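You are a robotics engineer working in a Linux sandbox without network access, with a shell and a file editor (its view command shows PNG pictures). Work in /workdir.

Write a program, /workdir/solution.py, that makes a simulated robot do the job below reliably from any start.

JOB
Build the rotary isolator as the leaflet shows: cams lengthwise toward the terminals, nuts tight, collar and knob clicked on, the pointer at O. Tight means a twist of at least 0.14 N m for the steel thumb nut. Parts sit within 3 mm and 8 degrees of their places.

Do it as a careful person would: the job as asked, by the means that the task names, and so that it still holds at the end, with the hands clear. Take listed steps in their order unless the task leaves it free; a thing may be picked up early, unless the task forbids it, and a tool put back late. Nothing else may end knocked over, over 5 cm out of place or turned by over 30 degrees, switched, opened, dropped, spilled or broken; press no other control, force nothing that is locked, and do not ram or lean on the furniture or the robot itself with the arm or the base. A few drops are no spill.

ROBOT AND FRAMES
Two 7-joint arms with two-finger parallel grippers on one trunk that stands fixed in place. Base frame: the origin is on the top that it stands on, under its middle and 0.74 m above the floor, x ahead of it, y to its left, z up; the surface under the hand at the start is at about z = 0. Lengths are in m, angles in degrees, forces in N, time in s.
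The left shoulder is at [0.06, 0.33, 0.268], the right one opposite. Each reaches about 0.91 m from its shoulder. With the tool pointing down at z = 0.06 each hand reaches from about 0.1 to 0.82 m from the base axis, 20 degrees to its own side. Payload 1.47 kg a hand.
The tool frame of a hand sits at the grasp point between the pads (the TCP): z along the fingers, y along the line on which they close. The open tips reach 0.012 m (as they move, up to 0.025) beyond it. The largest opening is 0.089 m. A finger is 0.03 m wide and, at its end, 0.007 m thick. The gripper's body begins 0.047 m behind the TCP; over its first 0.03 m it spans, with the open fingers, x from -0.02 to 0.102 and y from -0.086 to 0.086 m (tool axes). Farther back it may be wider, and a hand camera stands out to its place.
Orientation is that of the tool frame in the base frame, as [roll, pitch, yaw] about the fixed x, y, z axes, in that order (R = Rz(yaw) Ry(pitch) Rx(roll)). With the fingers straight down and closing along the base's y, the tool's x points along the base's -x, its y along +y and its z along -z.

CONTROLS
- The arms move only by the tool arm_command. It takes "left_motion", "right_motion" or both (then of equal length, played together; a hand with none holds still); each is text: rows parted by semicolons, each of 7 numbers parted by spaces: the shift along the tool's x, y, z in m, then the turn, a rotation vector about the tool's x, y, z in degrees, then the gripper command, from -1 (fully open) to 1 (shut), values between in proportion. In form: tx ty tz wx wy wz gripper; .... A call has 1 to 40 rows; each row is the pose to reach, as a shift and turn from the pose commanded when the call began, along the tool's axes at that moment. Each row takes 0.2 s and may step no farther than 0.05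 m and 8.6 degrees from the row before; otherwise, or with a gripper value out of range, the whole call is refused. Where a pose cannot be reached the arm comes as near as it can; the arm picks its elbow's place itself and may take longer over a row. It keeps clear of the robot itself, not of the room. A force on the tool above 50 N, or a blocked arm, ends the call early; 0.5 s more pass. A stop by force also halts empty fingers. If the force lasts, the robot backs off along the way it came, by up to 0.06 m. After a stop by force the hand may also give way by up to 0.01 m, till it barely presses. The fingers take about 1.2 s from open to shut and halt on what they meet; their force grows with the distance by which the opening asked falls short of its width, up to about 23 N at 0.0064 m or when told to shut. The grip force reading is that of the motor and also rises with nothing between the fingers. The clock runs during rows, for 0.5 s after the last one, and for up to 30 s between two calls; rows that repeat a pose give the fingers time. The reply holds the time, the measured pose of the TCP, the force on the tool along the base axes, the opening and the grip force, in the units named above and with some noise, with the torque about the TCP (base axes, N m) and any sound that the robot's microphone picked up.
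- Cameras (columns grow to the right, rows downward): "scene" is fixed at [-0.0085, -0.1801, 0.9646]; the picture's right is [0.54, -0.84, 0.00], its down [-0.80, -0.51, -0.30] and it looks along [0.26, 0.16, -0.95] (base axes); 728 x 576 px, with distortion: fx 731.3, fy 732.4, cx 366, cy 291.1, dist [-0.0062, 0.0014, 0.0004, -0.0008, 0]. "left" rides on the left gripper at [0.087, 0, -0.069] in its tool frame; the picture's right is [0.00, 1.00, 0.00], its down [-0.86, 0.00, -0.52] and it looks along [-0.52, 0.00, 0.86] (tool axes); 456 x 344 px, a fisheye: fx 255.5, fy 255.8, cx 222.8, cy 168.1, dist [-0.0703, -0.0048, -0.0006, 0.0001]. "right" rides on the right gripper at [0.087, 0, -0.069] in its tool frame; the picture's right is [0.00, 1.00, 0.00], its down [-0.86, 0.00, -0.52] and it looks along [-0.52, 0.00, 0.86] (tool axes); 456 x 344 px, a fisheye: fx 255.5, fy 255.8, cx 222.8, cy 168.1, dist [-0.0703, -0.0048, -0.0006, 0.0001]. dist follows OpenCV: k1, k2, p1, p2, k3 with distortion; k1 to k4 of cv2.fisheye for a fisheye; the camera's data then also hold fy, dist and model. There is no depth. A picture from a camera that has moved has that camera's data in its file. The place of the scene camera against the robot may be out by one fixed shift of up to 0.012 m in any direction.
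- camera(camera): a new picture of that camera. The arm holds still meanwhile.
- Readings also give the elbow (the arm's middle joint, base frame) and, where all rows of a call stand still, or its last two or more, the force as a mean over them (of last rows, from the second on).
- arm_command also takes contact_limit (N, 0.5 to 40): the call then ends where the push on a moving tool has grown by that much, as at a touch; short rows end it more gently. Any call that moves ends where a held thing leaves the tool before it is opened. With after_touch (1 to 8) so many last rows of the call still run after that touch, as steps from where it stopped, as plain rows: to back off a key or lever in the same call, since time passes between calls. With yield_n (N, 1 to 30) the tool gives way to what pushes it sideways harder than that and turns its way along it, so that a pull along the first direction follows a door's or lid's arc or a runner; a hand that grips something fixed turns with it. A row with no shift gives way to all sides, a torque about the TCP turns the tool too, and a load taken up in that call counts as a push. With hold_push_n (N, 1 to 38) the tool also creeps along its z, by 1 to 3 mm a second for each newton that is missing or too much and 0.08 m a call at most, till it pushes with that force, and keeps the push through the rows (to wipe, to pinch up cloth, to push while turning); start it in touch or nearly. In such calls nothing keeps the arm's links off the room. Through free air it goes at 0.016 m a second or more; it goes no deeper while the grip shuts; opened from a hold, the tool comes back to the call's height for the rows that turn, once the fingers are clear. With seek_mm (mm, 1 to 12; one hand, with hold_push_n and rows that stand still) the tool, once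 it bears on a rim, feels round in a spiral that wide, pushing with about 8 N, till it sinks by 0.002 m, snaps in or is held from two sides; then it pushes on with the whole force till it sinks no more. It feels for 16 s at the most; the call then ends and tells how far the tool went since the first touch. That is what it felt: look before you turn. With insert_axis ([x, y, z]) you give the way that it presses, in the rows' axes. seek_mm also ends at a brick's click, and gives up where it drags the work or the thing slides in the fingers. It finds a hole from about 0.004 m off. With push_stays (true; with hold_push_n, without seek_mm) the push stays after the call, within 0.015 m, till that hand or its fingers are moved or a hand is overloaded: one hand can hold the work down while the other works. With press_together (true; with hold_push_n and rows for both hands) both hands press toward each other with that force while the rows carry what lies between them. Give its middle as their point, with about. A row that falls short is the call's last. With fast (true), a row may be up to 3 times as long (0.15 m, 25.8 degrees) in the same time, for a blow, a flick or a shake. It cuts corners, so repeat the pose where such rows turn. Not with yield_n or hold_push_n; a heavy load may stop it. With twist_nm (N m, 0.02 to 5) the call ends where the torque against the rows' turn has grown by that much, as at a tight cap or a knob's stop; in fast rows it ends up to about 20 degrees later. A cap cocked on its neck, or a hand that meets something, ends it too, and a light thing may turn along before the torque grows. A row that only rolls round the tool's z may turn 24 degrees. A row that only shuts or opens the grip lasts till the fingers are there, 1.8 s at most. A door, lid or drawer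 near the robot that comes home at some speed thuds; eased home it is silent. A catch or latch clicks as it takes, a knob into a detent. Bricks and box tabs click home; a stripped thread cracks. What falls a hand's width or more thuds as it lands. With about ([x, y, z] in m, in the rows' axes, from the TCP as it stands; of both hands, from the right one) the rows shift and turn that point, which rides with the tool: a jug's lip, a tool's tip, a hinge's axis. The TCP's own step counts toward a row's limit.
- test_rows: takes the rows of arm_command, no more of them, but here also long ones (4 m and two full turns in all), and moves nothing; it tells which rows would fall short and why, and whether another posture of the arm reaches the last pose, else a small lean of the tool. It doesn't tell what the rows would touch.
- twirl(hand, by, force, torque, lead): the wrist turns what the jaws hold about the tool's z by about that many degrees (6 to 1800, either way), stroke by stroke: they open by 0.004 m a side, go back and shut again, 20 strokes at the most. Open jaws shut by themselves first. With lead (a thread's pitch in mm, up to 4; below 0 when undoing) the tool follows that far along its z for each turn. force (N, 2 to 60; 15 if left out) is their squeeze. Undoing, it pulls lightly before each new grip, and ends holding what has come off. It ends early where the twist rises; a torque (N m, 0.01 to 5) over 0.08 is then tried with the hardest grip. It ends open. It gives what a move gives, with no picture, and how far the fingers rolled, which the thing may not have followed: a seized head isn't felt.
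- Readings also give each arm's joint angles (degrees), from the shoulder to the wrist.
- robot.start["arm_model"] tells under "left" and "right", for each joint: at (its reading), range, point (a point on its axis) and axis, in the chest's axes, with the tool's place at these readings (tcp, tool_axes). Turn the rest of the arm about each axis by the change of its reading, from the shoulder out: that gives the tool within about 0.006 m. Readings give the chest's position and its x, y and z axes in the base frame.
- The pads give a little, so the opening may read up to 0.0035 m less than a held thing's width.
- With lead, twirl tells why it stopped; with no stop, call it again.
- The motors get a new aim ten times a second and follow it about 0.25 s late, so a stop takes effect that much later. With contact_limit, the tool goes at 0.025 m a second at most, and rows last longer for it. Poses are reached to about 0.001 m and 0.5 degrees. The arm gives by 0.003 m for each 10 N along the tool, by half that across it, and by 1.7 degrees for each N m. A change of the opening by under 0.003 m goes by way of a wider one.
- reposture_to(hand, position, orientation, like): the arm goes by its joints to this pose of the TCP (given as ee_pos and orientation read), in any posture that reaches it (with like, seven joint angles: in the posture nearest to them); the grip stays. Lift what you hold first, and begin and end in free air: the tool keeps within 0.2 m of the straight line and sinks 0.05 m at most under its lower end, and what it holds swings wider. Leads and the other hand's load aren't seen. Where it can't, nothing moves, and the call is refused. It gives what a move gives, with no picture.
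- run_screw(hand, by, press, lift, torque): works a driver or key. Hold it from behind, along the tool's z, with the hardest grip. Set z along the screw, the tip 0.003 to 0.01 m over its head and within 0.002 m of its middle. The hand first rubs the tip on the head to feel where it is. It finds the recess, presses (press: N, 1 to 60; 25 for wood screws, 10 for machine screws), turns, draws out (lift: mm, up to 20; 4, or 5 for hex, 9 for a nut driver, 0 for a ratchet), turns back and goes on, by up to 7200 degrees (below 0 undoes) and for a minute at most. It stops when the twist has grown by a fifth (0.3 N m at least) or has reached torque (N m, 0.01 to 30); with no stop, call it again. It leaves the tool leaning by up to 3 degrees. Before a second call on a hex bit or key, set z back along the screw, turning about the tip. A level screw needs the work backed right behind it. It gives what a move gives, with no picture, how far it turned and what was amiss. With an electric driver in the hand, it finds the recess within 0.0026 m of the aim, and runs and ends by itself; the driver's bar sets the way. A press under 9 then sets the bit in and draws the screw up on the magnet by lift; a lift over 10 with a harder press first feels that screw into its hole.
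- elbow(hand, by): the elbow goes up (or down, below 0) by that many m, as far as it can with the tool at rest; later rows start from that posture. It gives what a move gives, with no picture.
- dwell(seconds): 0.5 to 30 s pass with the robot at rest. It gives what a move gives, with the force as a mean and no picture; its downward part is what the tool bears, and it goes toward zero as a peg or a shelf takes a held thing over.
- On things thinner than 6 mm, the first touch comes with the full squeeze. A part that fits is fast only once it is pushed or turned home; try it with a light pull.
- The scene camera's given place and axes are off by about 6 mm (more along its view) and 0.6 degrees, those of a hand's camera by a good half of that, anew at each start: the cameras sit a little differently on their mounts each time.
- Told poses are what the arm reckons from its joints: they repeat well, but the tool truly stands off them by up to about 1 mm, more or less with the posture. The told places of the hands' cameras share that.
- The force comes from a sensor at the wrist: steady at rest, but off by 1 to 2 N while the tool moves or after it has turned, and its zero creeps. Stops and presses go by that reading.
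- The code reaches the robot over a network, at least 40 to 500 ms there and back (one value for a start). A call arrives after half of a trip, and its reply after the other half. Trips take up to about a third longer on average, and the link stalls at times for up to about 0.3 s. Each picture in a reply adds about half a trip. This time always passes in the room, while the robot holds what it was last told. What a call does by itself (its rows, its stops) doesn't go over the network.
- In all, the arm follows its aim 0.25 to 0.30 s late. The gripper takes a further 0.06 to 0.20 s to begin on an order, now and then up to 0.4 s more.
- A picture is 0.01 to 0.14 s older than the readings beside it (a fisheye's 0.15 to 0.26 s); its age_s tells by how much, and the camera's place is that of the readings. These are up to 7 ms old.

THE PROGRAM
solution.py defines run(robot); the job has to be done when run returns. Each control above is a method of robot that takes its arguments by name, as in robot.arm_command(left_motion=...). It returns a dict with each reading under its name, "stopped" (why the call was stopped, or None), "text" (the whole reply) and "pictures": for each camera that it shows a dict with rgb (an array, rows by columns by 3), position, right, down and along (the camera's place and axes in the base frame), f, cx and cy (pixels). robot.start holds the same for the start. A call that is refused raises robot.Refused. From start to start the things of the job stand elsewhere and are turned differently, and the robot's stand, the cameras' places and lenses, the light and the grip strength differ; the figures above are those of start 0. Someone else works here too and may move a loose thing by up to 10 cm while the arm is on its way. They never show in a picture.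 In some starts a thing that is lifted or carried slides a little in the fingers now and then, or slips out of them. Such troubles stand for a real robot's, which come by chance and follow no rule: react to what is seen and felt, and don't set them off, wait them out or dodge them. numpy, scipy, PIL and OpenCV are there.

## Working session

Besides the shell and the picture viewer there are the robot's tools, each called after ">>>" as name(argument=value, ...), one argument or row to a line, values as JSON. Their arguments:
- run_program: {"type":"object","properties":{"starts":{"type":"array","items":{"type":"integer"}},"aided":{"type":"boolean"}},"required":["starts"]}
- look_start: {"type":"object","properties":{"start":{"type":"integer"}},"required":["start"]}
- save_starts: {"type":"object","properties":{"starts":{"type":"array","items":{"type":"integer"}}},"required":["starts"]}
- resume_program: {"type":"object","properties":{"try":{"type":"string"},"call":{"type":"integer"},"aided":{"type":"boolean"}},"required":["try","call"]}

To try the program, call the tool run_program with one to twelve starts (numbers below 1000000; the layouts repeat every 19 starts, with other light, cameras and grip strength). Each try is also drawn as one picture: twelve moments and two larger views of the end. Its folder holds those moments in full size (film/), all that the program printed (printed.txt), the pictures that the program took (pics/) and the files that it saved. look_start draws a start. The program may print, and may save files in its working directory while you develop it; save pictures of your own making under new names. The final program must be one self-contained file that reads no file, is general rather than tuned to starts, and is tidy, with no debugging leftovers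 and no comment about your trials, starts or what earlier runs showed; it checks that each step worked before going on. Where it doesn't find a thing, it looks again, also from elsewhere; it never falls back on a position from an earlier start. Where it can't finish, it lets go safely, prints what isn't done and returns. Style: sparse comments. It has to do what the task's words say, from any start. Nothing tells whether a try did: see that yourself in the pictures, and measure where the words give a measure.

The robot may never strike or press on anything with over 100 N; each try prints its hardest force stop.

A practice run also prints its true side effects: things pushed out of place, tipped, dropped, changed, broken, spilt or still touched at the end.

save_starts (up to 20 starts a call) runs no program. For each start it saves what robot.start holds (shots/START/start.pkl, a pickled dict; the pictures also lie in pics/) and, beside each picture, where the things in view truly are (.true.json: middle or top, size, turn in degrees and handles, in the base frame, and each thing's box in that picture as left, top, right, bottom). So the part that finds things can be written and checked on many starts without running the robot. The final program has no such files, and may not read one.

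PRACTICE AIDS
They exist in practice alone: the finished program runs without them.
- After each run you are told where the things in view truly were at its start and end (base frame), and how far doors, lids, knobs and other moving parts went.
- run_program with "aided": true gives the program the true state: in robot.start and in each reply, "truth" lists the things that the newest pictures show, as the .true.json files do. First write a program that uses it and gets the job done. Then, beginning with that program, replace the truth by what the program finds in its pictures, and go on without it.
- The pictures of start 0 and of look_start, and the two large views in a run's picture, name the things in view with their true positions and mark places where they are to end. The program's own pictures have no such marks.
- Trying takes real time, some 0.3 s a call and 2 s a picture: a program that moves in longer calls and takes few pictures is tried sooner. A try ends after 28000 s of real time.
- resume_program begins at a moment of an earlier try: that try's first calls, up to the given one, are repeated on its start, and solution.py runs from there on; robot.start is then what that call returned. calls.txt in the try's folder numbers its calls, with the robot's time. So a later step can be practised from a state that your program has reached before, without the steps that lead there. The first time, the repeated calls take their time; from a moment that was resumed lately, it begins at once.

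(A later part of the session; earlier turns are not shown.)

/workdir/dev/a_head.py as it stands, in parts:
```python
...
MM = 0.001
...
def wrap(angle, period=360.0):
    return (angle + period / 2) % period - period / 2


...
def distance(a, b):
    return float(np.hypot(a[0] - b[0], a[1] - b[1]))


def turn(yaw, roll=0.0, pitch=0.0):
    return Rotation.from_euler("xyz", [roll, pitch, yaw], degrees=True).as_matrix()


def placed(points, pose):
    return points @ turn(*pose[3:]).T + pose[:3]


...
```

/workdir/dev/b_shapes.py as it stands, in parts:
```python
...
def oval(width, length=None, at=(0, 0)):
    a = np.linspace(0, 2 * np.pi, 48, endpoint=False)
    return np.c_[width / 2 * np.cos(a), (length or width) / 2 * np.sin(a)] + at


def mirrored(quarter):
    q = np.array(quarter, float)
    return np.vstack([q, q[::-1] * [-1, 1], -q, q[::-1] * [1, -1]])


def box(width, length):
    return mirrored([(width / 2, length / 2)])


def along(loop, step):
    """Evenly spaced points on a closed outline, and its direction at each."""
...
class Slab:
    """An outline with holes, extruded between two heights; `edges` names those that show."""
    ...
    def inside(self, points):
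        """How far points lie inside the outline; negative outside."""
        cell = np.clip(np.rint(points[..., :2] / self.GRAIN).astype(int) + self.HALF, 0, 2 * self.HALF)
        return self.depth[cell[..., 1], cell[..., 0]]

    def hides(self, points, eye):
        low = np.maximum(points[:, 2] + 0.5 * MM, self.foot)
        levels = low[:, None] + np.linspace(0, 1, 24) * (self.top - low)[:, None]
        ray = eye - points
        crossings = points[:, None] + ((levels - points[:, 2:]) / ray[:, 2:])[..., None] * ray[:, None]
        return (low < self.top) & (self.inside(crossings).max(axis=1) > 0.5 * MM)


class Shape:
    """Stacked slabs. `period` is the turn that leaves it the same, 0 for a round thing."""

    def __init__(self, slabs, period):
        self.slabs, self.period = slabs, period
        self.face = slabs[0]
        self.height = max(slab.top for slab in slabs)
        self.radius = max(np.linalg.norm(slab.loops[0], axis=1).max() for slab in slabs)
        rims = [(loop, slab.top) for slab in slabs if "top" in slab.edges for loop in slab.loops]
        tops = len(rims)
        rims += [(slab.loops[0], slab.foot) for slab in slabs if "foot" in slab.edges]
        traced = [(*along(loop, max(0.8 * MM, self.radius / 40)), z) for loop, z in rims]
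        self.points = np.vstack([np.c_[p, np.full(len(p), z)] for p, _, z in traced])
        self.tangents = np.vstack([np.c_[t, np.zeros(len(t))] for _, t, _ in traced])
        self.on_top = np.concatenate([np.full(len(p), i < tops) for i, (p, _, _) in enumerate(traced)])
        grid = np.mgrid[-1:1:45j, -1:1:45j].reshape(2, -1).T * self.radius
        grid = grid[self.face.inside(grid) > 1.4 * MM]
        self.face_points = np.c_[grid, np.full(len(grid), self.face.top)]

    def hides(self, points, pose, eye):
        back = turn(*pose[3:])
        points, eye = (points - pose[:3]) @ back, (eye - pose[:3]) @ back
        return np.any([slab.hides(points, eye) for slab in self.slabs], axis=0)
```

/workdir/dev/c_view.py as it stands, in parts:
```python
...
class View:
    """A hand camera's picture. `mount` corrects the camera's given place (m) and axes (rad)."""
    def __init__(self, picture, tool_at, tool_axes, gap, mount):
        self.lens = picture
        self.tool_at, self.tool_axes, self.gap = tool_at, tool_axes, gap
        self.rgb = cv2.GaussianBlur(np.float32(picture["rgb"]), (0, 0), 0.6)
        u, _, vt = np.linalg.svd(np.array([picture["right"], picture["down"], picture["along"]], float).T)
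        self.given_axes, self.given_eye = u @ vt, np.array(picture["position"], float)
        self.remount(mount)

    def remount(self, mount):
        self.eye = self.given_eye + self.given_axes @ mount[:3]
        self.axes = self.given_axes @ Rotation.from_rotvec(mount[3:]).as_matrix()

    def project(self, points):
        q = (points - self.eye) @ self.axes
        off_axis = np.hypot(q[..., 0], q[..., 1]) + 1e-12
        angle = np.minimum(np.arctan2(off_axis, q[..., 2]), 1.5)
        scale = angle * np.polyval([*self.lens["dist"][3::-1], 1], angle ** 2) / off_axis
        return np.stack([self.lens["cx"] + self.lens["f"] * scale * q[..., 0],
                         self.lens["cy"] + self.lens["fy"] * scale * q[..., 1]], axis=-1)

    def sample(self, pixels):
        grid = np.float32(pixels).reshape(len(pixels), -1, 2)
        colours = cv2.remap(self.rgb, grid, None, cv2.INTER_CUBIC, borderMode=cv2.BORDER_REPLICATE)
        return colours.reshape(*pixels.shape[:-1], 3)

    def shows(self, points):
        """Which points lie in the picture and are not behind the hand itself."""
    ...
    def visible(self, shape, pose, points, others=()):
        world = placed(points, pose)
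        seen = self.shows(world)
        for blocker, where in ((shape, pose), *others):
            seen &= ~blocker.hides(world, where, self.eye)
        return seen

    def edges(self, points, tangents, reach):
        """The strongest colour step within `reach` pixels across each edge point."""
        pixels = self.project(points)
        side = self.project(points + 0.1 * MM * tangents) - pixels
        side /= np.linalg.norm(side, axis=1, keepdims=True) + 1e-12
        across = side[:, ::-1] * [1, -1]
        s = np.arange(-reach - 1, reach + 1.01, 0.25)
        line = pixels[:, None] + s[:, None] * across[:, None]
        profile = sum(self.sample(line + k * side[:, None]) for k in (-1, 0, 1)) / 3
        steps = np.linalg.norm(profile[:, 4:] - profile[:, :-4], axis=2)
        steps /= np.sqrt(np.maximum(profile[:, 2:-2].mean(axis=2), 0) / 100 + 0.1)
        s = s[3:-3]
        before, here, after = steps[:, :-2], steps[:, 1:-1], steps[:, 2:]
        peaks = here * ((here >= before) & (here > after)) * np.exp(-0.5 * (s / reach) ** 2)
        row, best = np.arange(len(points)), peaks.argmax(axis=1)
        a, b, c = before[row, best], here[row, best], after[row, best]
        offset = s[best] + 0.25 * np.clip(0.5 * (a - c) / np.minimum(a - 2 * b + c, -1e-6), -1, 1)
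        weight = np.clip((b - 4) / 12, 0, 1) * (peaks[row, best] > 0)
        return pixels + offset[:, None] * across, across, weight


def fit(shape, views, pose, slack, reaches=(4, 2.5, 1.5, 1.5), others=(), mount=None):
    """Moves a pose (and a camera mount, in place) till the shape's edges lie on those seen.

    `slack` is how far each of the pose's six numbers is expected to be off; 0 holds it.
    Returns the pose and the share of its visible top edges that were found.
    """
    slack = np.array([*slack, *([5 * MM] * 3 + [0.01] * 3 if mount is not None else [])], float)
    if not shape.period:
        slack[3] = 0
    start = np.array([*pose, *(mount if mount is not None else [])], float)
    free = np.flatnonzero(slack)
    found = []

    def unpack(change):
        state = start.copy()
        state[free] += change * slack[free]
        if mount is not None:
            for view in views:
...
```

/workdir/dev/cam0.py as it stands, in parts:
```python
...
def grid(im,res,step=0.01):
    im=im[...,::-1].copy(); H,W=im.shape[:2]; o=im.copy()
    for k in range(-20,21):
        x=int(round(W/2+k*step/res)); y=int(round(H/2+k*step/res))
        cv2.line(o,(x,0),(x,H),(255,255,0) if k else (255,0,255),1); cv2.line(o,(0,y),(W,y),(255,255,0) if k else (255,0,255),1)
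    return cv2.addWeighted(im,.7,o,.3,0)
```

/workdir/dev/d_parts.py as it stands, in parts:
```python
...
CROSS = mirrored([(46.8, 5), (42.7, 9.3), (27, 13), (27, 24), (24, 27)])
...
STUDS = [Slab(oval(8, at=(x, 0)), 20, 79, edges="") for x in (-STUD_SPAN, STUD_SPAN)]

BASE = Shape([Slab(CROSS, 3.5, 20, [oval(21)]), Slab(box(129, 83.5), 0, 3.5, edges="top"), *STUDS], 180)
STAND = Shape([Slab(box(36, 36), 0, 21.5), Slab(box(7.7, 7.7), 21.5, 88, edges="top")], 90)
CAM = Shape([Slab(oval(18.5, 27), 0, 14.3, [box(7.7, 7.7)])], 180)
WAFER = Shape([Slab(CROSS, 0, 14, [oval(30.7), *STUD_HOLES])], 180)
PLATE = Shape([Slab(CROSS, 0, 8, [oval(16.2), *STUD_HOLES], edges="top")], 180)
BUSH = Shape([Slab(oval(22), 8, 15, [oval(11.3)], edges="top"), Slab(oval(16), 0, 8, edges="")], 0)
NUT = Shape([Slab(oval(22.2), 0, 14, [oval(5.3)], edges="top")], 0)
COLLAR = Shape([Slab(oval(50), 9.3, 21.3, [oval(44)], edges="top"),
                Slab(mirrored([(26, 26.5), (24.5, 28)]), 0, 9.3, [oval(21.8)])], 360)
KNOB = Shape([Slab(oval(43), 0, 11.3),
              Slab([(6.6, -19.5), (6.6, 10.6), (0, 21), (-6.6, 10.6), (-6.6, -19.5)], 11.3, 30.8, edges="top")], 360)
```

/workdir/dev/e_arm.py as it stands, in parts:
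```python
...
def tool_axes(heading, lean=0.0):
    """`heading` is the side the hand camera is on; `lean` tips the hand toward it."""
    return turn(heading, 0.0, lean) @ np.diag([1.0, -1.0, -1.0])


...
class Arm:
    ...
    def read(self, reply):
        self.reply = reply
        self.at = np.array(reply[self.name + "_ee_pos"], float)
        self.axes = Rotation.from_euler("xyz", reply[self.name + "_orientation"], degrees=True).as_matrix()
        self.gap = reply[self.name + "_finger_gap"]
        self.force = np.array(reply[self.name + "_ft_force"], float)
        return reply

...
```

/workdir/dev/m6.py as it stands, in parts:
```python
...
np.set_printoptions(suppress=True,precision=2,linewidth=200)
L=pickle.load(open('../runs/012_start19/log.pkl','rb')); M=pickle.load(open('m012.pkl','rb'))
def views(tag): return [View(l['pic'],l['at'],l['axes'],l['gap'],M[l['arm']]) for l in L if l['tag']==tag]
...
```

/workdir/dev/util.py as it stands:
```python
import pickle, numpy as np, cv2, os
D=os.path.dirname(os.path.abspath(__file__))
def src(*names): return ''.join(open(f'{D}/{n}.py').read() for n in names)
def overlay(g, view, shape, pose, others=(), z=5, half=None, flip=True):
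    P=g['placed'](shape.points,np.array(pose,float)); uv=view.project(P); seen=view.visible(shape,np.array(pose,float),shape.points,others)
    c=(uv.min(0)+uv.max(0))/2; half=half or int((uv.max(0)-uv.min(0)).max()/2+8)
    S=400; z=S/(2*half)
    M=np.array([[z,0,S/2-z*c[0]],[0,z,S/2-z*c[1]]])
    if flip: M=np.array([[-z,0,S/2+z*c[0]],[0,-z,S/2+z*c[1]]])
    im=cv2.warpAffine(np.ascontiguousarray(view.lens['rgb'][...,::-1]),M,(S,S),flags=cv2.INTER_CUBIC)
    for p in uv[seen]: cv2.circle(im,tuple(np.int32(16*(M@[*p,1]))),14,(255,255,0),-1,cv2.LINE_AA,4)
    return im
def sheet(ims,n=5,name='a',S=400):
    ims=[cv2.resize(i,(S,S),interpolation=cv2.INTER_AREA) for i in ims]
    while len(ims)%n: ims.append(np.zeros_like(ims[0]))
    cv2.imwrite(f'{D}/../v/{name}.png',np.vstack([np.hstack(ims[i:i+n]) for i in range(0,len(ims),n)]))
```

View /workdir/v/a.png

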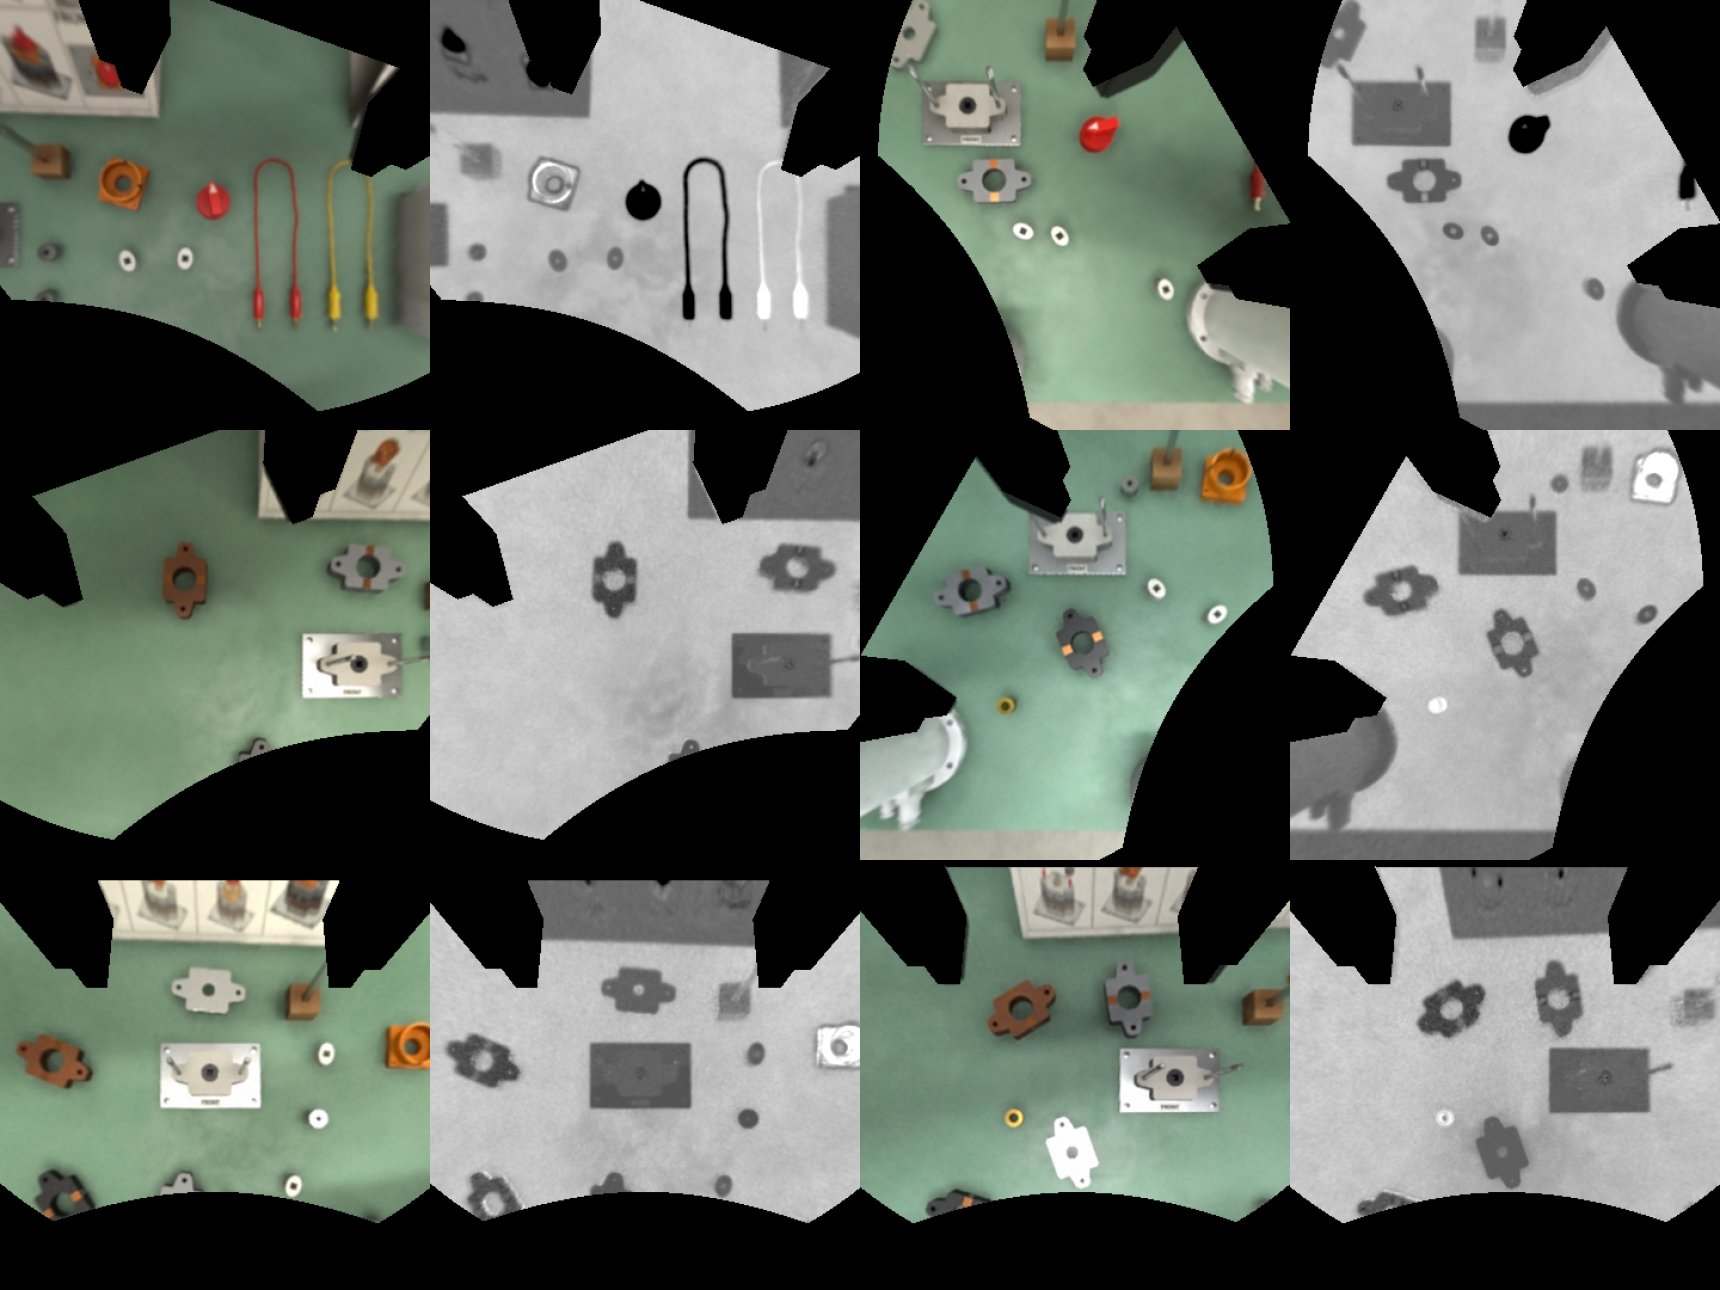

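```bash
cd /workdir/dev; cat > d_find.py <<'EOF'
# ---------------------------------------------------------------- finding things

def chroma(colours):
    """Greenness and warmth, which shadows leave alone."""
    r, g, b = np.moveaxis(np.log(np.maximum(colours, 0) + 8), -1, 0)
    return np.stack([g - (r + b) / 2, r - b], axis=-1)


class Overhead:
    """A picture redrawn as seen from straight above."""
    STEP, LEVEL, HALF = 1.5 * MM, 13 * MM, 50

    def __init__(self, view, centre, reach):
        self.view = view
        a = np.arange(-reach, reach, self.STEP)
        self.grid = np.stack(np.broadcast_arrays(centre[0] + a[:, None], centre[1] + a, self.LEVEL), axis=-1)
        self.seen = view.shows(self.grid)
        self.seen &= np.linalg.norm(self.grid - view.eye, axis=2) < 1.9 * view.eye[2]
        colours = view.sample(view.project(self.grid))
        self.foreign = np.float32(view.foreign(colours))
        layers = np.dstack([np.log(np.maximum(colours.mean(axis=2), 0) + 20), 0.7 * self.foreign])
        dx, dy = np.gradient(layers, axis=(0, 1))
        inner = cv2.erode(np.uint8(self.seen), np.ones((3, 3)))
        norm = inner / ((dx * dx + dy * dy).sum(axis=2) + 0.005)
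        self.fields = cv2.GaussianBlur(np.float32(np.dstack([
            (dy * dy - dx * dx).sum(axis=2) * norm, -2 * (dx * dy).sum(axis=2) * norm,
            (self.foreign - 0.5) * self.seen])), (0, 0), 0.7)

    def template(self, slab, yaw):
        half = int((np.linalg.norm(slab.loops[0], axis=1).max() + 10 * MM) / self.STEP)
        spin = turn(yaw)[:2, :2]
        depth = slab.inside(np.moveaxis(np.mgrid[-half:half + 1, -half:half + 1], 0, -1) * self.STEP @ spin)
        inner, outer = depth > MM, (depth < -4 * MM) & (depth > -9 * MM)
        kernel = np.zeros((*depth.shape, 3), np.float32)
        kernel[..., 2] = 0.5 * (inner / inner.sum() - outer / outer.sum())
        points, sides = (np.vstack(v) @ spin.T for v in zip(*(along(loop, MM) for loop in slab.loops)))
        doubled = np.c_[sides[:, 0] ** 2 - sides[:, 1] ** 2, 2 * sides[:, 0] * sides[:, 1], np.zeros(len(sides))]
        np.add.at(kernel, tuple(np.rint(points / self.STEP).astype(int).T + half), 0.7 * doubled / len(points))
        return kernel, half

    def candidates(self, shape, count):
        """The likeliest poses of a shape that lies flat."""
        yaws = np.arange(0, shape.face_period, 10) if shape.face_period else [0]
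        scores = []
        for yaw in yaws:
            kernel, half = self.template(shape.face, yaw)
            padded = cv2.copyMakeBorder(self.fields, half, half, half, half, cv2.BORDER_CONSTANT)
            scores.append(cv2.matchTemplate(padded, kernel, cv2.TM_CCORR))
        best, poses = np.max(scores, axis=0), []
        for _ in range(count):
            cell = np.unravel_index(best.argmax(), best.shape)
            if best[cell] < 0.45:
                break
            ray = self.grid[cell] - self.view.eye
            spot = self.view.eye + ray * (shape.face.top - self.view.eye[2]) / ray[2]
            poses.append((np.array([*spot[:2], 0, yaws[np.argmax([s[cell] for s in scores])], 0, 0]),best[cell]))
            best[np.linalg.norm(self.grid - self.grid[cell], axis=2) < shape.radius] = 0
        return poses


def tint(view, shape, pose):
    """The face's brightness, greenness and warmth against the mat, and how much mat surrounds it."""
    face = shape.face_points[view.visible(shape, pose, shape.face_points)]
    ring = placed(np.c_[oval(2 * shape.radius + 14 * MM), np.zeros(48)], pose)
    ring = ring[view.shows(ring) & ~shape.hides(ring, pose, view.eye)]
    if len(face) < 0.3 * len(shape.face_points) or len(ring) < 8:
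        return None
    colour = np.median(view.sample(view.project(placed(face, pose))), axis=0)
    around = view.sample(view.project(ring))
    light = np.log((colour.mean() + 8) / (np.median(around.mean(axis=1)) + 8))
    return (light, *(chroma(colour) - view.mat), 1 - view.foreign(around).mean())


def marked_yaw(view, shape, pose):
    """The turn at which the shape's painted marks stand out most."""
    marks, weights = shape.marks
    yaws = np.arange(0, 360, 3.0)
    spots = np.array([placed(np.array(marks) * MM, [*pose[:3], yaw, *pose[4:]]) for yaw in yaws])
    strength = np.log(view.sample(view.project(spots)).clip(0) + 8) @ weights
    strength = np.where(view.shows(spots), strength, np.median(strength))
    return yaws[strength.sum(axis=1).argmax()]


FLAT = (5 * MM, 5 * MM, 0, 8, 0, 0)


def refine(view, shape, pose):
    if shape.marks:
        pose = fit(shape.round, [view], pose, FLAT, (3, 2))[0]
        pose[3] = marked_yaw(view, shape, pose)
    return fit(shape, [view], pose, FLAT, (4, 2.5, 1.5))


EOF
python3 - <<'EOF'
import re
s=open('b_shapes.py').read()
s=s.replace('''    def __init__(self, slabs, period):
        self.slabs, self.period = slabs, period
        self.face = slabs[0]
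''','''    def __init__(self, slabs, period, marks=None):
        self.slabs, self.period, self.marks = slabs, period, marks
        self.face, self.face_period = slabs[0], 0 if marks else period
        self.round = Shape(slabs[:1], 0) if marks else None
''')
open('b_shapes.py','w').write(s)
s=open('c_view.py').read()
s=s.replace('''        self.remount(mount)

    def remount''','''        self.remount(mount)
        hues = chroma(self.rgb[::4, ::4]).reshape(-1, 2)
        hues = hues[(np.abs(hues[:, 1]) < 0.3) & (self.rgb[::4, ::4, 1].ravel() > 40)]
        self.mat = np.median(hues[hues[:, 0] > np.percentile(hues[:, 0], 90) - 0.08], axis=0)

    def foreign(self, colours):
        """0 for the colour of the mat, 1 for any other."""
        away = np.linalg.norm((chroma(colours) - self.mat) * [1, 0.35], axis=-1)
        return np.clip((away - 0.06) / 0.07, 0, 1)

    def remount''',1)
open('c_view.py','w').write(s)
s=open('d_parts.py').read()
s=s.replace('BASE = Shape([Slab(CROSS, 3.5, 20, [oval(21)]), Slab(box(129, 83.5), 0, 3.5, edges="top"), *STUDS], 180)','BASE = Shape([Slab(box(129, 83.5), 0, 3.5, edges="top"), Slab(CROSS, 3.5, 20, [oval(21)]), *STUDS], 180)')
s=s.replace('[oval(21.8)])], 360)','[oval(21.8)])], 360,\n               marks=([(0, 23.5, 21.3), (23.5, 0, 21.3)], (-1, 0, 0)))')
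s=s.replace('edges="top")], 360)\n','edges="top")], 360,\n             marks=([(-2, 11, 30.8), (2, 11, 30.8), (0, 15, 30.8)], (0, 0.5, 0.5)))\n')
open('d_parts.py','w').write(s)
EOF
cat > t2.py <<'EOF'
from util import *
import sys,time
exec(src('a_head','b_shapes','c_view','d_parts','d_find'))
np.set_printoptions(suppress=True,precision=2,linewidth=200)
SH=dict(hub=BASE,spindle=STAND,cam=CAM,wafer=WAFER,plate=PLATE,bush=BUSH,nut=NUT,collar=COLLAR,knob=KNOB)
rows=[]
for st in map(int,sys.argv[2:]):
    L=pickle.load(open(f'../runs/009_start{st}/log.pkl','rb'))
    for l in L[3:]:
        T=l[3]+L[0][3]
        v=View(l[2],*l[4],0.089,np.zeros(6)); t0=time.time()
        o=Overhead(v,v.eye-0.06*v.tool_axes[:,0],0.3)
        for n,S in SH.items():
            for p,c in o.candidates(S,6):
                q,s=refine(v,S,p); ti=tint(v,S,q)
                near=min(T,key=lambda t:distance(t['centre'],q)); d=distance(near['centre'],q)
                ok=near['name'].split()[-1]==n and d<0.012
                dy=wrap(q[3]-near.get('yaw',-90),S.period) if S.period else 0
                vis=v.shows(placed(S.points,q)).mean()
                rows.append((n,ok,near['name'] if d<0.05 else '-',st,d*1000,dy,c,s,vis,ti))
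        print(st,time.time()-t0)
pickle.dump(rows,open(sys.argv[1],'wb'))
EOF
export OMP_NUM_THREADS=1; (python3 t2.py /tmp/r1 19 20 21 >/tmp/o1 & python3 t2.py /tmp/r2 22 23 24 >/tmp/o2; wait); tail -3 /tmp/o1
cat > t3.py <<'EOF'
import pickle,numpy as np
np.set_printoptions(suppress=True,precision=2,linewidth=200)
R=pickle.load(open('/tmp/r1','rb'))+pickle.load(open('/tmp/r2','rb'))
R=[r for r in R if r[9] is not None]
print('d dy cand fit vis light green warm around')
for k in sorted({(r[0],r[1],r[2]) for r in R}):
    A=np.array([[*r[4:9],*r[9]] for r in R if r[:3]==k]); A[:,1]=abs(A[:,1])
    if k[1]: print(k,len(A)); print('    ',A.min(0),'\n    ',np.median(A,0),'\n    ',A.max(0))
    else: print(k,len(A),'best',A[A[:,3].argmax()])
EOF
python3 t3.py
```

```text
21 2.3780412673950195
21 2.547191619873047
21 2.4651334285736084
d dy cand fit vis light green warm around
('bush', False, '-') 4 best [98.11  0.    0.54  0.44  1.    0.09  0.08  0.72  0.68]
('bush', False, 'black contact wafer') 11 best [32.43  0.    0.5   0.46  0.88 -0.46 -0.16  0.04  0.6 ]
('bush', False, 'brown contact wafer') 17 best [41.94  0.    0.56  0.52  1.   -0.42 -0.19  0.6   0.87]
('bush', False, 'detent hub') 7 best [ 7.91  0.    0.55  0.62  1.   -1.17 -0.17  0.1   0.  ]
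('bush', False, 'grey contact wafer') 29 best [36.17  0.    0.55  0.43  1.    0.14 -0.18  0.02  0.73]
('bush', False, 'orange collar') 1 best [41.5   0.    0.45  0.47  1.   -0.32 -0.02  1.37  0.86]
('bush', False, 'red plug') 6 best [45.33  0.    0.55  0.53  1.    0.05  0.19  0.93  0.77]
('bush', False, 'red pointer knob') 1 best [12.29  0.    0.49  0.57  1.   -0.05 -0.65  1.14  0.3 ]
('bush', False, 'steel thumb nut') 43 best [ 6.82  0.    0.91  0.65  1.    0.31 -0.17  0.07  0.92]
('bush', False, 'top plate') 28 best [30.89  0.    0.52  0.49  1.    0.03 -0.15  0.11  0.33]
('bush', False, 'white cam') 45 best [ 6.01  0.    0.83  0.55  1.    0.46 -0.15  0.13  0.94]
('bush', True, 'brass bush') 11
     [ 1.35  0.    0.95  0.58  1.   -0.15 -0.18 -0.02  0.8 ] 
     [2.64 0.   1.01 0.77 1.   0.36 0.05 0.72 0.93] 
     [5.58 0.   1.05 0.93 1.   0.54 0.07 0.9  1.  ]
('cam', False, '-') 11 best [58.16 68.17  0.53  0.57  1.   -0.75 -0.17  0.8   0.93]
('cam', False, 'black contact wafer') 13 best [35.17 61.31  0.55  0.49  0.89 -0.18 -0.19  0.07  0.91]
('cam', False, 'brass bush') 11 best [ 4.45 77.44  0.86  0.57  1.   -0.22  0.1   0.85  0.99]
('cam', False, 'brown contact wafer') 21 best [43.95 65.18  0.53  0.56  1.   -0.65 -0.19  0.7   0.88]
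('cam', False, 'grey contact wafer') 31 best [35.51 45.44  0.56  0.52  1.    0.1  -0.18  0.02  0.69]
('cam', False, 'orange collar') 2 best [42.55 78.69  0.57  0.48  1.   -0.35  0.12  1.13  0.64]
('cam', False, 'red plug') 16 best [49.59  0.24  0.59  0.49  1.    0.15  0.24  0.97  0.66]
('cam', False, 'square spindle') 1 best [21.12 89.88  0.5   0.43  1.   -0.66 -0.05  0.63  0.87]
('cam', False, 'steel thumb nut') 42 best [12.52 27.17  0.65  0.58  1.   -0.19 -0.13  0.08  0.98]
('cam', False, 'top plate') 21 best [42.97 47.64  0.56  0.52  1.    0.14 -0.17  0.09  0.89]
('cam', True, 'white cam') 47
     [ 0.12  0.02  0.58  0.59  0.74  0.44 -0.19 -0.03  0.79] 
     [ 3.54  0.9   1.    0.91  1.    0.55 -0.15  0.08  1.  ] 
     [ 9.56 38.22  1.04  0.98  1.    0.64 -0.14  0.13  1.  ]
('collar', False, '-') 1 best [ 53.45 148.     0.55   0.21   1.    -0.08  -0.14   0.27   0.84]
('collar', False, 'orange collar') 1 best [13.64  2.58  0.52  0.62  1.   -0.02 -0.01  1.21  0.94]
('collar', False, 'red lead') 6 best [ 47.59 103.29   0.55   0.43   1.    -0.39  -0.33   0.71   0.65]
('collar', False, 'red pointer knob') 14 best [ 8.88 45.29  0.53  0.25  1.   -0.22 -0.17  0.35  0.92]
('collar', False, 'square spindle') 9 best [ 5.49 43.72  0.49  0.32  1.   -0.3  -0.02  0.22  1.  ]
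('collar', False, 'yellow lead') 2 best [ 45.03 144.6    0.49   0.33   1.    -0.01   0.17   0.75   0.94]
('collar', True, 'orange collar') 16
     [ 1.32  0.03  0.46  0.61  0.99 -0.18 -0.07  1.16  0.85] 
     [ 5.14  0.39  0.51  0.68  1.   -0.02  0.02  1.37  0.91] 
     [9.92 1.25 0.54 0.82 1.   0.09 0.07 1.52 1.  ]
('hub', False, '-') 20 best [164.97  87.93   0.5    0.58   0.55   0.46  -0.15   0.12   0.73]
('hub', True, 'detent hub') 30
     [ 0.82  0.    0.46  0.43  0.54 -0.17 -0.19  0.02  0.85] 
     [ 3.52  0.25  0.84  0.72  1.    0.1  -0.17  0.05  0.96] 
     [ 8.67  0.79  1.09  0.91  1.    0.58 -0.14  0.09  1.  ]
('knob', False, '-') 4 best [438.91 177.08   0.45   0.46   0.81  -0.82  -0.38   0.85   0.82]
('knob', False, 'black contact wafer') 1 best [26.12 24.67  0.45  0.25  0.88 -0.52 -0.16  0.03  0.81]
('knob', False, 'brown contact wafer') 2 best [28.38 56.12  0.5   0.37  1.   -0.8  -0.11  0.51  0.88]
('knob', False, 'detent hub') 2 best [ 45.52 115.43   0.47   0.28   1.     0.37  -0.17   0.05   0.47]
('knob', False, 'grey contact wafer') 7 best [ 24.96 177.4    0.47   0.46   1.    -0.19  -0.11  -0.01   0.9 ]
('knob', False, 'orange collar') 19 best [ 4.16 84.25  0.52  0.67  0.95 -0.24  0.19  1.89  0.  ]
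('knob', False, 'red pointer knob') 2 best [12.5  31.94  0.78  0.51  1.   -0.51 -0.75  1.54  0.89]
('knob', False, 'square spindle') 32 best [ 13.22 140.28   0.63   0.49   1.    -0.6   -0.06   0.7    0.8 ]
('knob', True, 'red pointer knob') 15
     [ 0.32  0.05  0.48  0.26  0.44 -0.67 -0.88  0.92  0.48] 
     [ 6.27  7.04  0.74  0.52  1.   -0.35 -0.74  1.48  0.82] 
     [ 11.97 133.83   0.79   0.85   1.    -0.    -0.55   1.85   0.97]
('nut', False, '-') 8 best [58.36  0.    0.49  0.59  1.   -0.77 -0.17  0.75  0.98]
('nut', False, 'black contact wafer') 11 best [35.74  0.    0.66  0.58  0.77 -0.12 -0.18  0.07  0.91]
('nut', False, 'brass bush') 11 best [5.47 0.   0.95 0.86 1.   0.22 0.05 0.84 1.  ]
('nut', False, 'brown contact wafer') 19 best [35.85  0.    0.63  0.56  1.   -0.08 -0.24  0.49  0.66]
('nut', False, 'detent hub') 5 best [ 8.75  0.    0.56  0.75  1.   -1.25 -0.18  0.08  0.  ]
('nut', False, 'grey contact wafer') 25 best [33.1   0.    0.73  0.66  0.77  0.31 -0.19  0.03  0.94]
('nut', False, 'red plug') 9 best [46.2   0.    0.54  0.6   1.    0.02  0.27  1.24  0.77]
('nut', False, 'top plate') 32 best [42.92  0.    0.64  0.66  1.    0.17 -0.17  0.09  0.94]
('nut', False, 'white cam') 45 best [ 7.48  0.    0.85  0.68  1.    0.44 -0.15  0.12  0.94]
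('nut', True, 'steel thumb nut') 42
     [ 0.51  0.    0.8   0.53  1.   -0.39 -0.2  -0.01  0.78] 
     [ 4.06  0.    0.97  0.8   1.    0.07 -0.15  0.07  1.  ] 
     [11.24  0.    1.04  0.95  1.    0.73 -0.12  0.11  1.  ]
('plate', False, 'black contact wafer') 15 best [ 2.57  0.42  0.48  0.76  0.64 -0.71 -0.18  0.05  1.  ]
('plate', False, 'brown contact wafer') 19 best [ 6.55  0.08  0.82  0.8   1.   -0.31 -0.21  0.82  0.94]
('plate', False, 'detent hub') 5 best [10.85  0.66  0.5   0.55  0.89  0.33 -0.16  0.13  0.49]
('plate', False, 'grey contact wafer') 23 best [ 4.14  0.53  0.72  0.81  1.    0.08 -0.2   0.07  0.97]
('plate', False, 'orange collar') 22 best [ 3.26 88.25  0.53  0.51  1.   -0.37  0.12  1.64  0.99]
('plate', True, 'top plate') 21
     [ 0.92  0.    0.54  0.61  0.72  0.07 -0.2  -0.04  0.93] 
     [ 3.04  0.38  0.87  0.82  1.    0.29 -0.17  0.09  1.  ] 
     [10.28  1.1   1.04  0.92  1.    0.65 -0.15  0.12  1.  ]
('spindle', False, '-') 67 best [139.2    2.98   0.56   0.74   0.73   0.47  -0.16   0.12   1.  ]
('spindle', False, 'black contact wafer') 2 best [30.81 38.49  0.46  0.31  0.96 -0.75 -0.19  0.05  0.9 ]
('spindle', False, 'brown contact wafer') 4 best [20.44 30.84  0.46  0.47  0.8  -0.2  -0.19  0.79  0.57]
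('spindle', False, 'detent hub') 52 best [49.66  0.06  0.56  0.57  1.    0.4  -0.18  0.05  0.56]
('spindle', False, 'grey contact wafer') 4 best [36.26  4.74  0.47  0.48  0.91  0.03 -0.17  0.02  0.92]
('spindle', False, 'orange collar') 7 best [35.06  0.47  0.46  0.67  0.91 -0.29  0.1   1.69  0.86]
('spindle', False, 'red pointer knob') 15 best [24.25 43.11  0.47  0.53  0.7  -0.61 -0.73  1.58  1.  ]
('spindle', False, 'square spindle') 8 best [17.88  0.43  0.55  0.79  0.77 -0.57 -0.08  0.67  0.97]
('spindle', False, 'steel thumb nut') 3 best [49.32 26.2   0.5   0.6   1.    0.21 -0.17  0.05  0.59]
('spindle', True, 'square spindle') 23
     [ 0.57  0.07  0.55  0.53  0.9  -0.52 -0.15  0.59  0.87] 
     [ 4.56  0.65  0.72  0.82  1.   -0.16 -0.13  0.67  0.96] 
     [10.49  2.5   0.8   0.91  1.   -0.07 -0.11  0.72  0.99]
('wafer', False, 'orange collar') 18 best [ 1.72 87.18  0.45  0.47  1.   -0.38  0.13  1.58  0.95]
('wafer', False, 'top plate') 20 best [ 7.61  0.69  0.69  0.7   1.    0.25 -0.17  0.11  0.99]
('wafer', True, 'black contact wafer') 15
     [ 1.17  0.06  0.58  0.65  0.65 -0.77 -0.18  0.05  1.  ] 
     [ 3.21  0.32  0.8   0.78  1.   -0.62 -0.18  0.08  1.  ] 
     [ 5.14  1.31  0.9   0.89  1.   -0.36 -0.15  0.11  1.  ]
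('wafer', True, 'brown contact wafer') 18
     [ 0.46  0.02  0.45  0.39  0.82 -0.5  -0.24  0.57  0.77] 
     [ 3.67  0.32  0.8   0.84  1.   -0.33 -0.21  0.81  0.99] 
     [ 9.37  0.77  0.89  0.9   1.   -0.21 -0.18  0.91  1.  ]
('wafer', True, 'grey contact wafer') 23
     [ 0.94  0.01  0.45  0.58  0.78 -0.01 -0.19  0.02  0.85] 
     [ 3.55  0.23  0.84  0.77  1.    0.11 -0.18  0.04  0.99] 
     [ 9.38  1.39  0.99  0.9   1.    0.22 -0.17  0.08  1.  ]
```

```bash
cd /workdir/dev; python3 - <<'EOF'
s=open('b_shapes.py').read()
s=s.replace('''    """Stacked slabs. `period` is the turn that leaves it the same, 0 for a round thing."""

    def __init__(self, slabs, period, marks=None):
        self.slabs, self.period, self.marks = slabs, period, marks
        self.face, self.face_period = slabs[0], 0 if marks else period
        self.round = Shape(slabs[:1], 0) if marks else None
''','''    """Stacked slabs. `period` is the turn that leaves the first one the same, 0 if it is round.

    `marks` are painted spots that tell its way round, with the colour weights that pick them out.
    """

    def __init__(self, slabs, period, marks=None):
        self.slabs, self.face, self.period, self.marks = slabs, slabs[0], period, marks
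''')
open('b_shapes.py','w').write(s)
s=open('c_view.py').read()
s=s.replace('''    if not shape.period:
        slack[3] = 0
''','''    if not (shape.period or shape.marks):
        slack[3] = 0
''')
s=s.replace('''        steps = np.linalg.norm(profile[:, 4:] - profile[:, :-4], axis=2)
''','''        steps = profile[:, 4:] - profile[:, :-4]
        steps = np.hypot(np.linalg.norm(steps, axis=2), steps @ [-1.0, 2.0, -1.0])
''')
open('c_view.py','w').write(s)
s=open('d_parts.py').read()
a=s.index('COLLAR ='); 
s=s[:a]+'''COLLAR = Shape([Slab(mirrored([(26, 26.5), (24.5, 28)]), 0, 9.3, [oval(21.8)]),
                Slab(oval(50), 9.3, 21.3, [oval(44)], edges="top")], 180,
               marks=([(0, 23.5, 21.3), (23.5, 0, 21.3)], (-1, 0, 0)))
KNOB = Shape([Slab(oval(43), 0, 11.3),
              Slab([(6.6, -19.5), (6.6, 10.6), (0, 21), (-6.6, 10.6), (-6.6, -19.5)], 11.3, 30.8, edges="top")], 0,
             marks=([(-2, 11, 30.8), (2, 11, 30.8), (0, 15, 30.8)], (0, 0.5, 0.5)))


'''
open('d_parts.py','w').write(s)
s=open('d_find.py').read()
s=s.replace('shape.face_period','shape.period')
a=s.index('def marked_yaw')
s=s[:a]+'''def mark_strength(view, shape, pose):
    marks, weights = shape.marks
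    spots = placed(np.array(marks) * MM, pose)
    strength = np.log(view.sample(view.project(spots)).clip(0) + 8) @ weights
    return strength.mean() if view.shows(spots).all() else -9.0


FLAT = (5 * MM, 5 * MM, 0, 8, 0, 0)


def refine(view, shape, pose):
    if not shape.marks:
        return fit(shape, [view], pose, FLAT)
    turned = [pose + [0, 0, 0, by, 0, 0] for by in range(0, 360, 90 if shape.period else 20)]
    likely = sorted(turned, key=lambda p: -mark_strength(view, shape, p))[:4]
    fits = [fit(shape, [view], p, FLAT) for p in likely]
    return max(fits, key=lambda found: found[1] + 0.5 * mark_strength(view, shape, found[0]))


'''
open('d_find.py','w').write(s)
s=open('t2.py').read()
s=s.replace("S.period) if S.period else 0","360 if S.marks else S.period) if S.period or S.marks else 0")
open('t2.py','w').write(s)
s=open('t3.py').read()
s=s.replace("    else: print","    elif A[:,2].max()>0.62: print").replace("if r[9] is not None","if r[9] is not None and r[8]>0.85")
open('t3.py','w').write(s)
EOF
sed -i 's/reaches=(4, 2.5, 1.5, 1.5)/reaches=(4, 2.5, 1.5)/' c_view.py
export OMP_NUM_THREADS=1; (python3 t2.py /tmp/r1 19 20 21 >/tmp/o1 & python3 t2.py /tmp/r2 22 23 24 >/tmp/o2; wait); tail -1 /tmp/o1; python3 t3.py | grep -A3 -E "collar', True|knob', True|nut', True|cam', True" ; python3 t3.py | grep False
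```

```text
21 3.5177571773529053
('cam', True, 'white cam') 45
     [ 0.11  0.01  0.76  0.79  0.93  0.44 -0.19 -0.03  0.79] 
     [ 3.54  0.77  1.    0.91  1.    0.55 -0.15  0.08  1.  ] 
     [ 9.55  4.03  1.04  0.98  1.    0.64 -0.14  0.13  1.  ]
--
('collar', True, 'orange collar') 18
     [ 1.34  0.03  0.49  0.53  0.88 -0.26 -0.13  1.13  0.83] 
     [ 5.09  0.43  0.71  0.68  1.   -0.19  0.08  1.73  0.92] 
     [ 9.97  0.96  0.9   0.83  1.   -0.03  0.22  2.01  1.  ]
--
('knob', True, 'red pointer knob') 12
     [ 0.57  0.06  0.51  0.45  1.   -0.5  -0.83  0.95  0.49] 
     [ 5.88  4.34  0.74  0.54  1.   -0.34 -0.75  1.44  0.82] 
     [ 11.09 117.93   0.79   0.7    1.    -0.03  -0.58   1.73   0.93]
--
('nut', True, 'steel thumb nut') 42
     [ 0.49  0.    0.8   0.53  1.   -0.39 -0.2  -0.01  0.78] 
     [ 4.05  0.    0.97  0.88  1.    0.07 -0.15  0.07  1.  ] 
     [11.25  0.    1.04  0.95  1.    0.74 -0.12  0.11  1.  ]
('bush', False, 'grey contact wafer') 28 best [37.13  0.    0.56  0.45  1.    0.13 -0.17  0.03  0.29]
('bush', False, 'steel thumb nut') 42 best [ 6.82  0.    0.91  0.65  1.    0.31 -0.17  0.07  0.92]
('bush', False, 'top plate') 28 best [30.92  0.    0.52  0.5   1.    0.03 -0.15  0.11  0.33]
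('bush', False, 'white cam') 45 best [ 5.84  0.    0.83  0.55  1.    0.46 -0.15  0.12  0.94]
('cam', False, '-') 11 best [58.21 68.5   0.53  0.55  1.   -0.75 -0.17  0.78  0.93]
('cam', False, 'brass bush') 11 best [ 4.47 77.59  0.86  0.58  1.   -0.22  0.1   0.85  0.99]
('cam', False, 'red plug') 16 best [49.66  1.13  0.59  0.5   1.    0.14  0.25  0.97  0.66]
('cam', False, 'steel thumb nut') 42 best [ 6.02 61.97  0.7   0.62  1.   -0.06 -0.13  0.07  0.98]
('collar', False, 'black contact wafer') 11 best [  3.32 179.88   0.66   0.36   1.    -0.78  -0.15   0.12   0.97]
('collar', False, 'brown contact wafer') 16 best [ 3.22  0.97  0.63  0.38  1.   -0.33 -0.2   0.8   0.87]
('collar', False, 'grey contact wafer') 21 best [ 6.02  0.12  0.66  0.41  1.    0.13 -0.17  0.04  0.92]
('collar', False, 'orange collar') 3 best [13.71  2.15  0.7   0.61  1.   -0.18  0.17  1.86  0.94]
('collar', False, 'top plate') 18 best [ 1.74 90.36  0.64  0.31  1.    0.11 -0.15  0.11  0.97]
('knob', False, 'red pointer knob') 4 best [12.31 32.78  0.78  0.5   1.   -0.51 -0.75  1.55  0.89]
('knob', False, 'square spindle') 30 best [ 17.91 135.58   0.62   0.53   1.    -0.61  -0.06   0.73   0.67]
('nut', False, 'black contact wafer') 10 best [39.47  0.    0.59  0.55  1.   -0.14 -0.17  0.07  0.68]
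('nut', False, 'brass bush') 11 best [5.46 0.   0.95 0.85 1.   0.22 0.05 0.84 1.  ]
('nut', False, 'brown contact wafer') 19 best [35.68  0.    0.63  0.56  1.   -0.07 -0.24  0.49  0.66]
('nut', False, 'grey contact wafer') 24 best [39.09  0.    0.55  0.6   1.    0.1  -0.14  0.03  0.4 ]
('nut', False, 'top plate') 32 best [42.94  0.    0.64  0.66  1.    0.17 -0.17  0.08  0.94]
('nut', False, 'white cam') 44 best [ 7.48  0.    0.85  0.68  1.    0.44 -0.15  0.12  0.94]
('plate', False, 'black contact wafer') 9 best [ 1.4   0.23  0.78  0.76  1.   -0.73 -0.18  0.06  1.  ]
('plate', False, 'brown contact wafer') 16 best [ 6.51  0.08  0.82  0.8   1.   -0.31 -0.21  0.82  0.94]
('plate', False, 'grey contact wafer') 20 best [ 4.17  0.58  0.72  0.82  1.    0.08 -0.2   0.07  0.97]
('spindle', False, 'red pointer knob') 14 best [23.45  6.95  0.66  0.42  1.   -0.59 -0.79  1.65  0.92]
('spindle', False, 'square spindle') 6 best [12.84  0.99  0.82  0.73  1.   -0.15 -0.12  0.65  0.87]
('wafer', False, 'top plate') 18 best [ 7.59  0.67  0.69  0.71  1.    0.25 -0.17  0.11  0.99]
```

```bash
cd /workdir/dev; cat > t4.py <<'EOF'
from util import *
import sys,time
exec(src('a_head','b_shapes','c_view','d_parts','d_find'))
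np.set_printoptions(suppress=True,precision=2,linewidth=200)
ims=[]; S=KNOB
def test(v,t):
    if not v.shows(placed(S.points,[*t['centre'][:2],0,0,0,0])).all(): return
    o=Overhead(v,t['centre'],0.05)
    for p,c in o.candidates(S,1):
        q,s=refine(v,S,p)
        im=overlay(globals(),v,S,q); cv2.putText(im,'%.0f %.2f %.1f'%(wrap(q[3]-t['yaw']),s,distance(p,q)*1000),(5,30),0,1,(255,255,255),2); ims.append(im)
for st in range(19,25):
    L=pickle.load(open(f'../runs/009_start{st}/log.pkl','rb'))
    for l in L[3:]:
        for t in l[3]:
            if 'knob' in t['name']: test(View(l[2],*l[4],0.089,np.zeros(6)),t)
L=pickle.load(open('../runs/012_start19/log.pkl','rb')); M=pickle.load(open('m012.pkl','rb'))
for l in L[9:15]: test(View(l['pic'],l['at'],l['axes'],l['gap'],M[l['arm']]),dict(centre=(.365,-.298),yaw=-79))
sheet(ims,7,'a',240)
EOF
python3 t4.py
```

```text
(no output)
```

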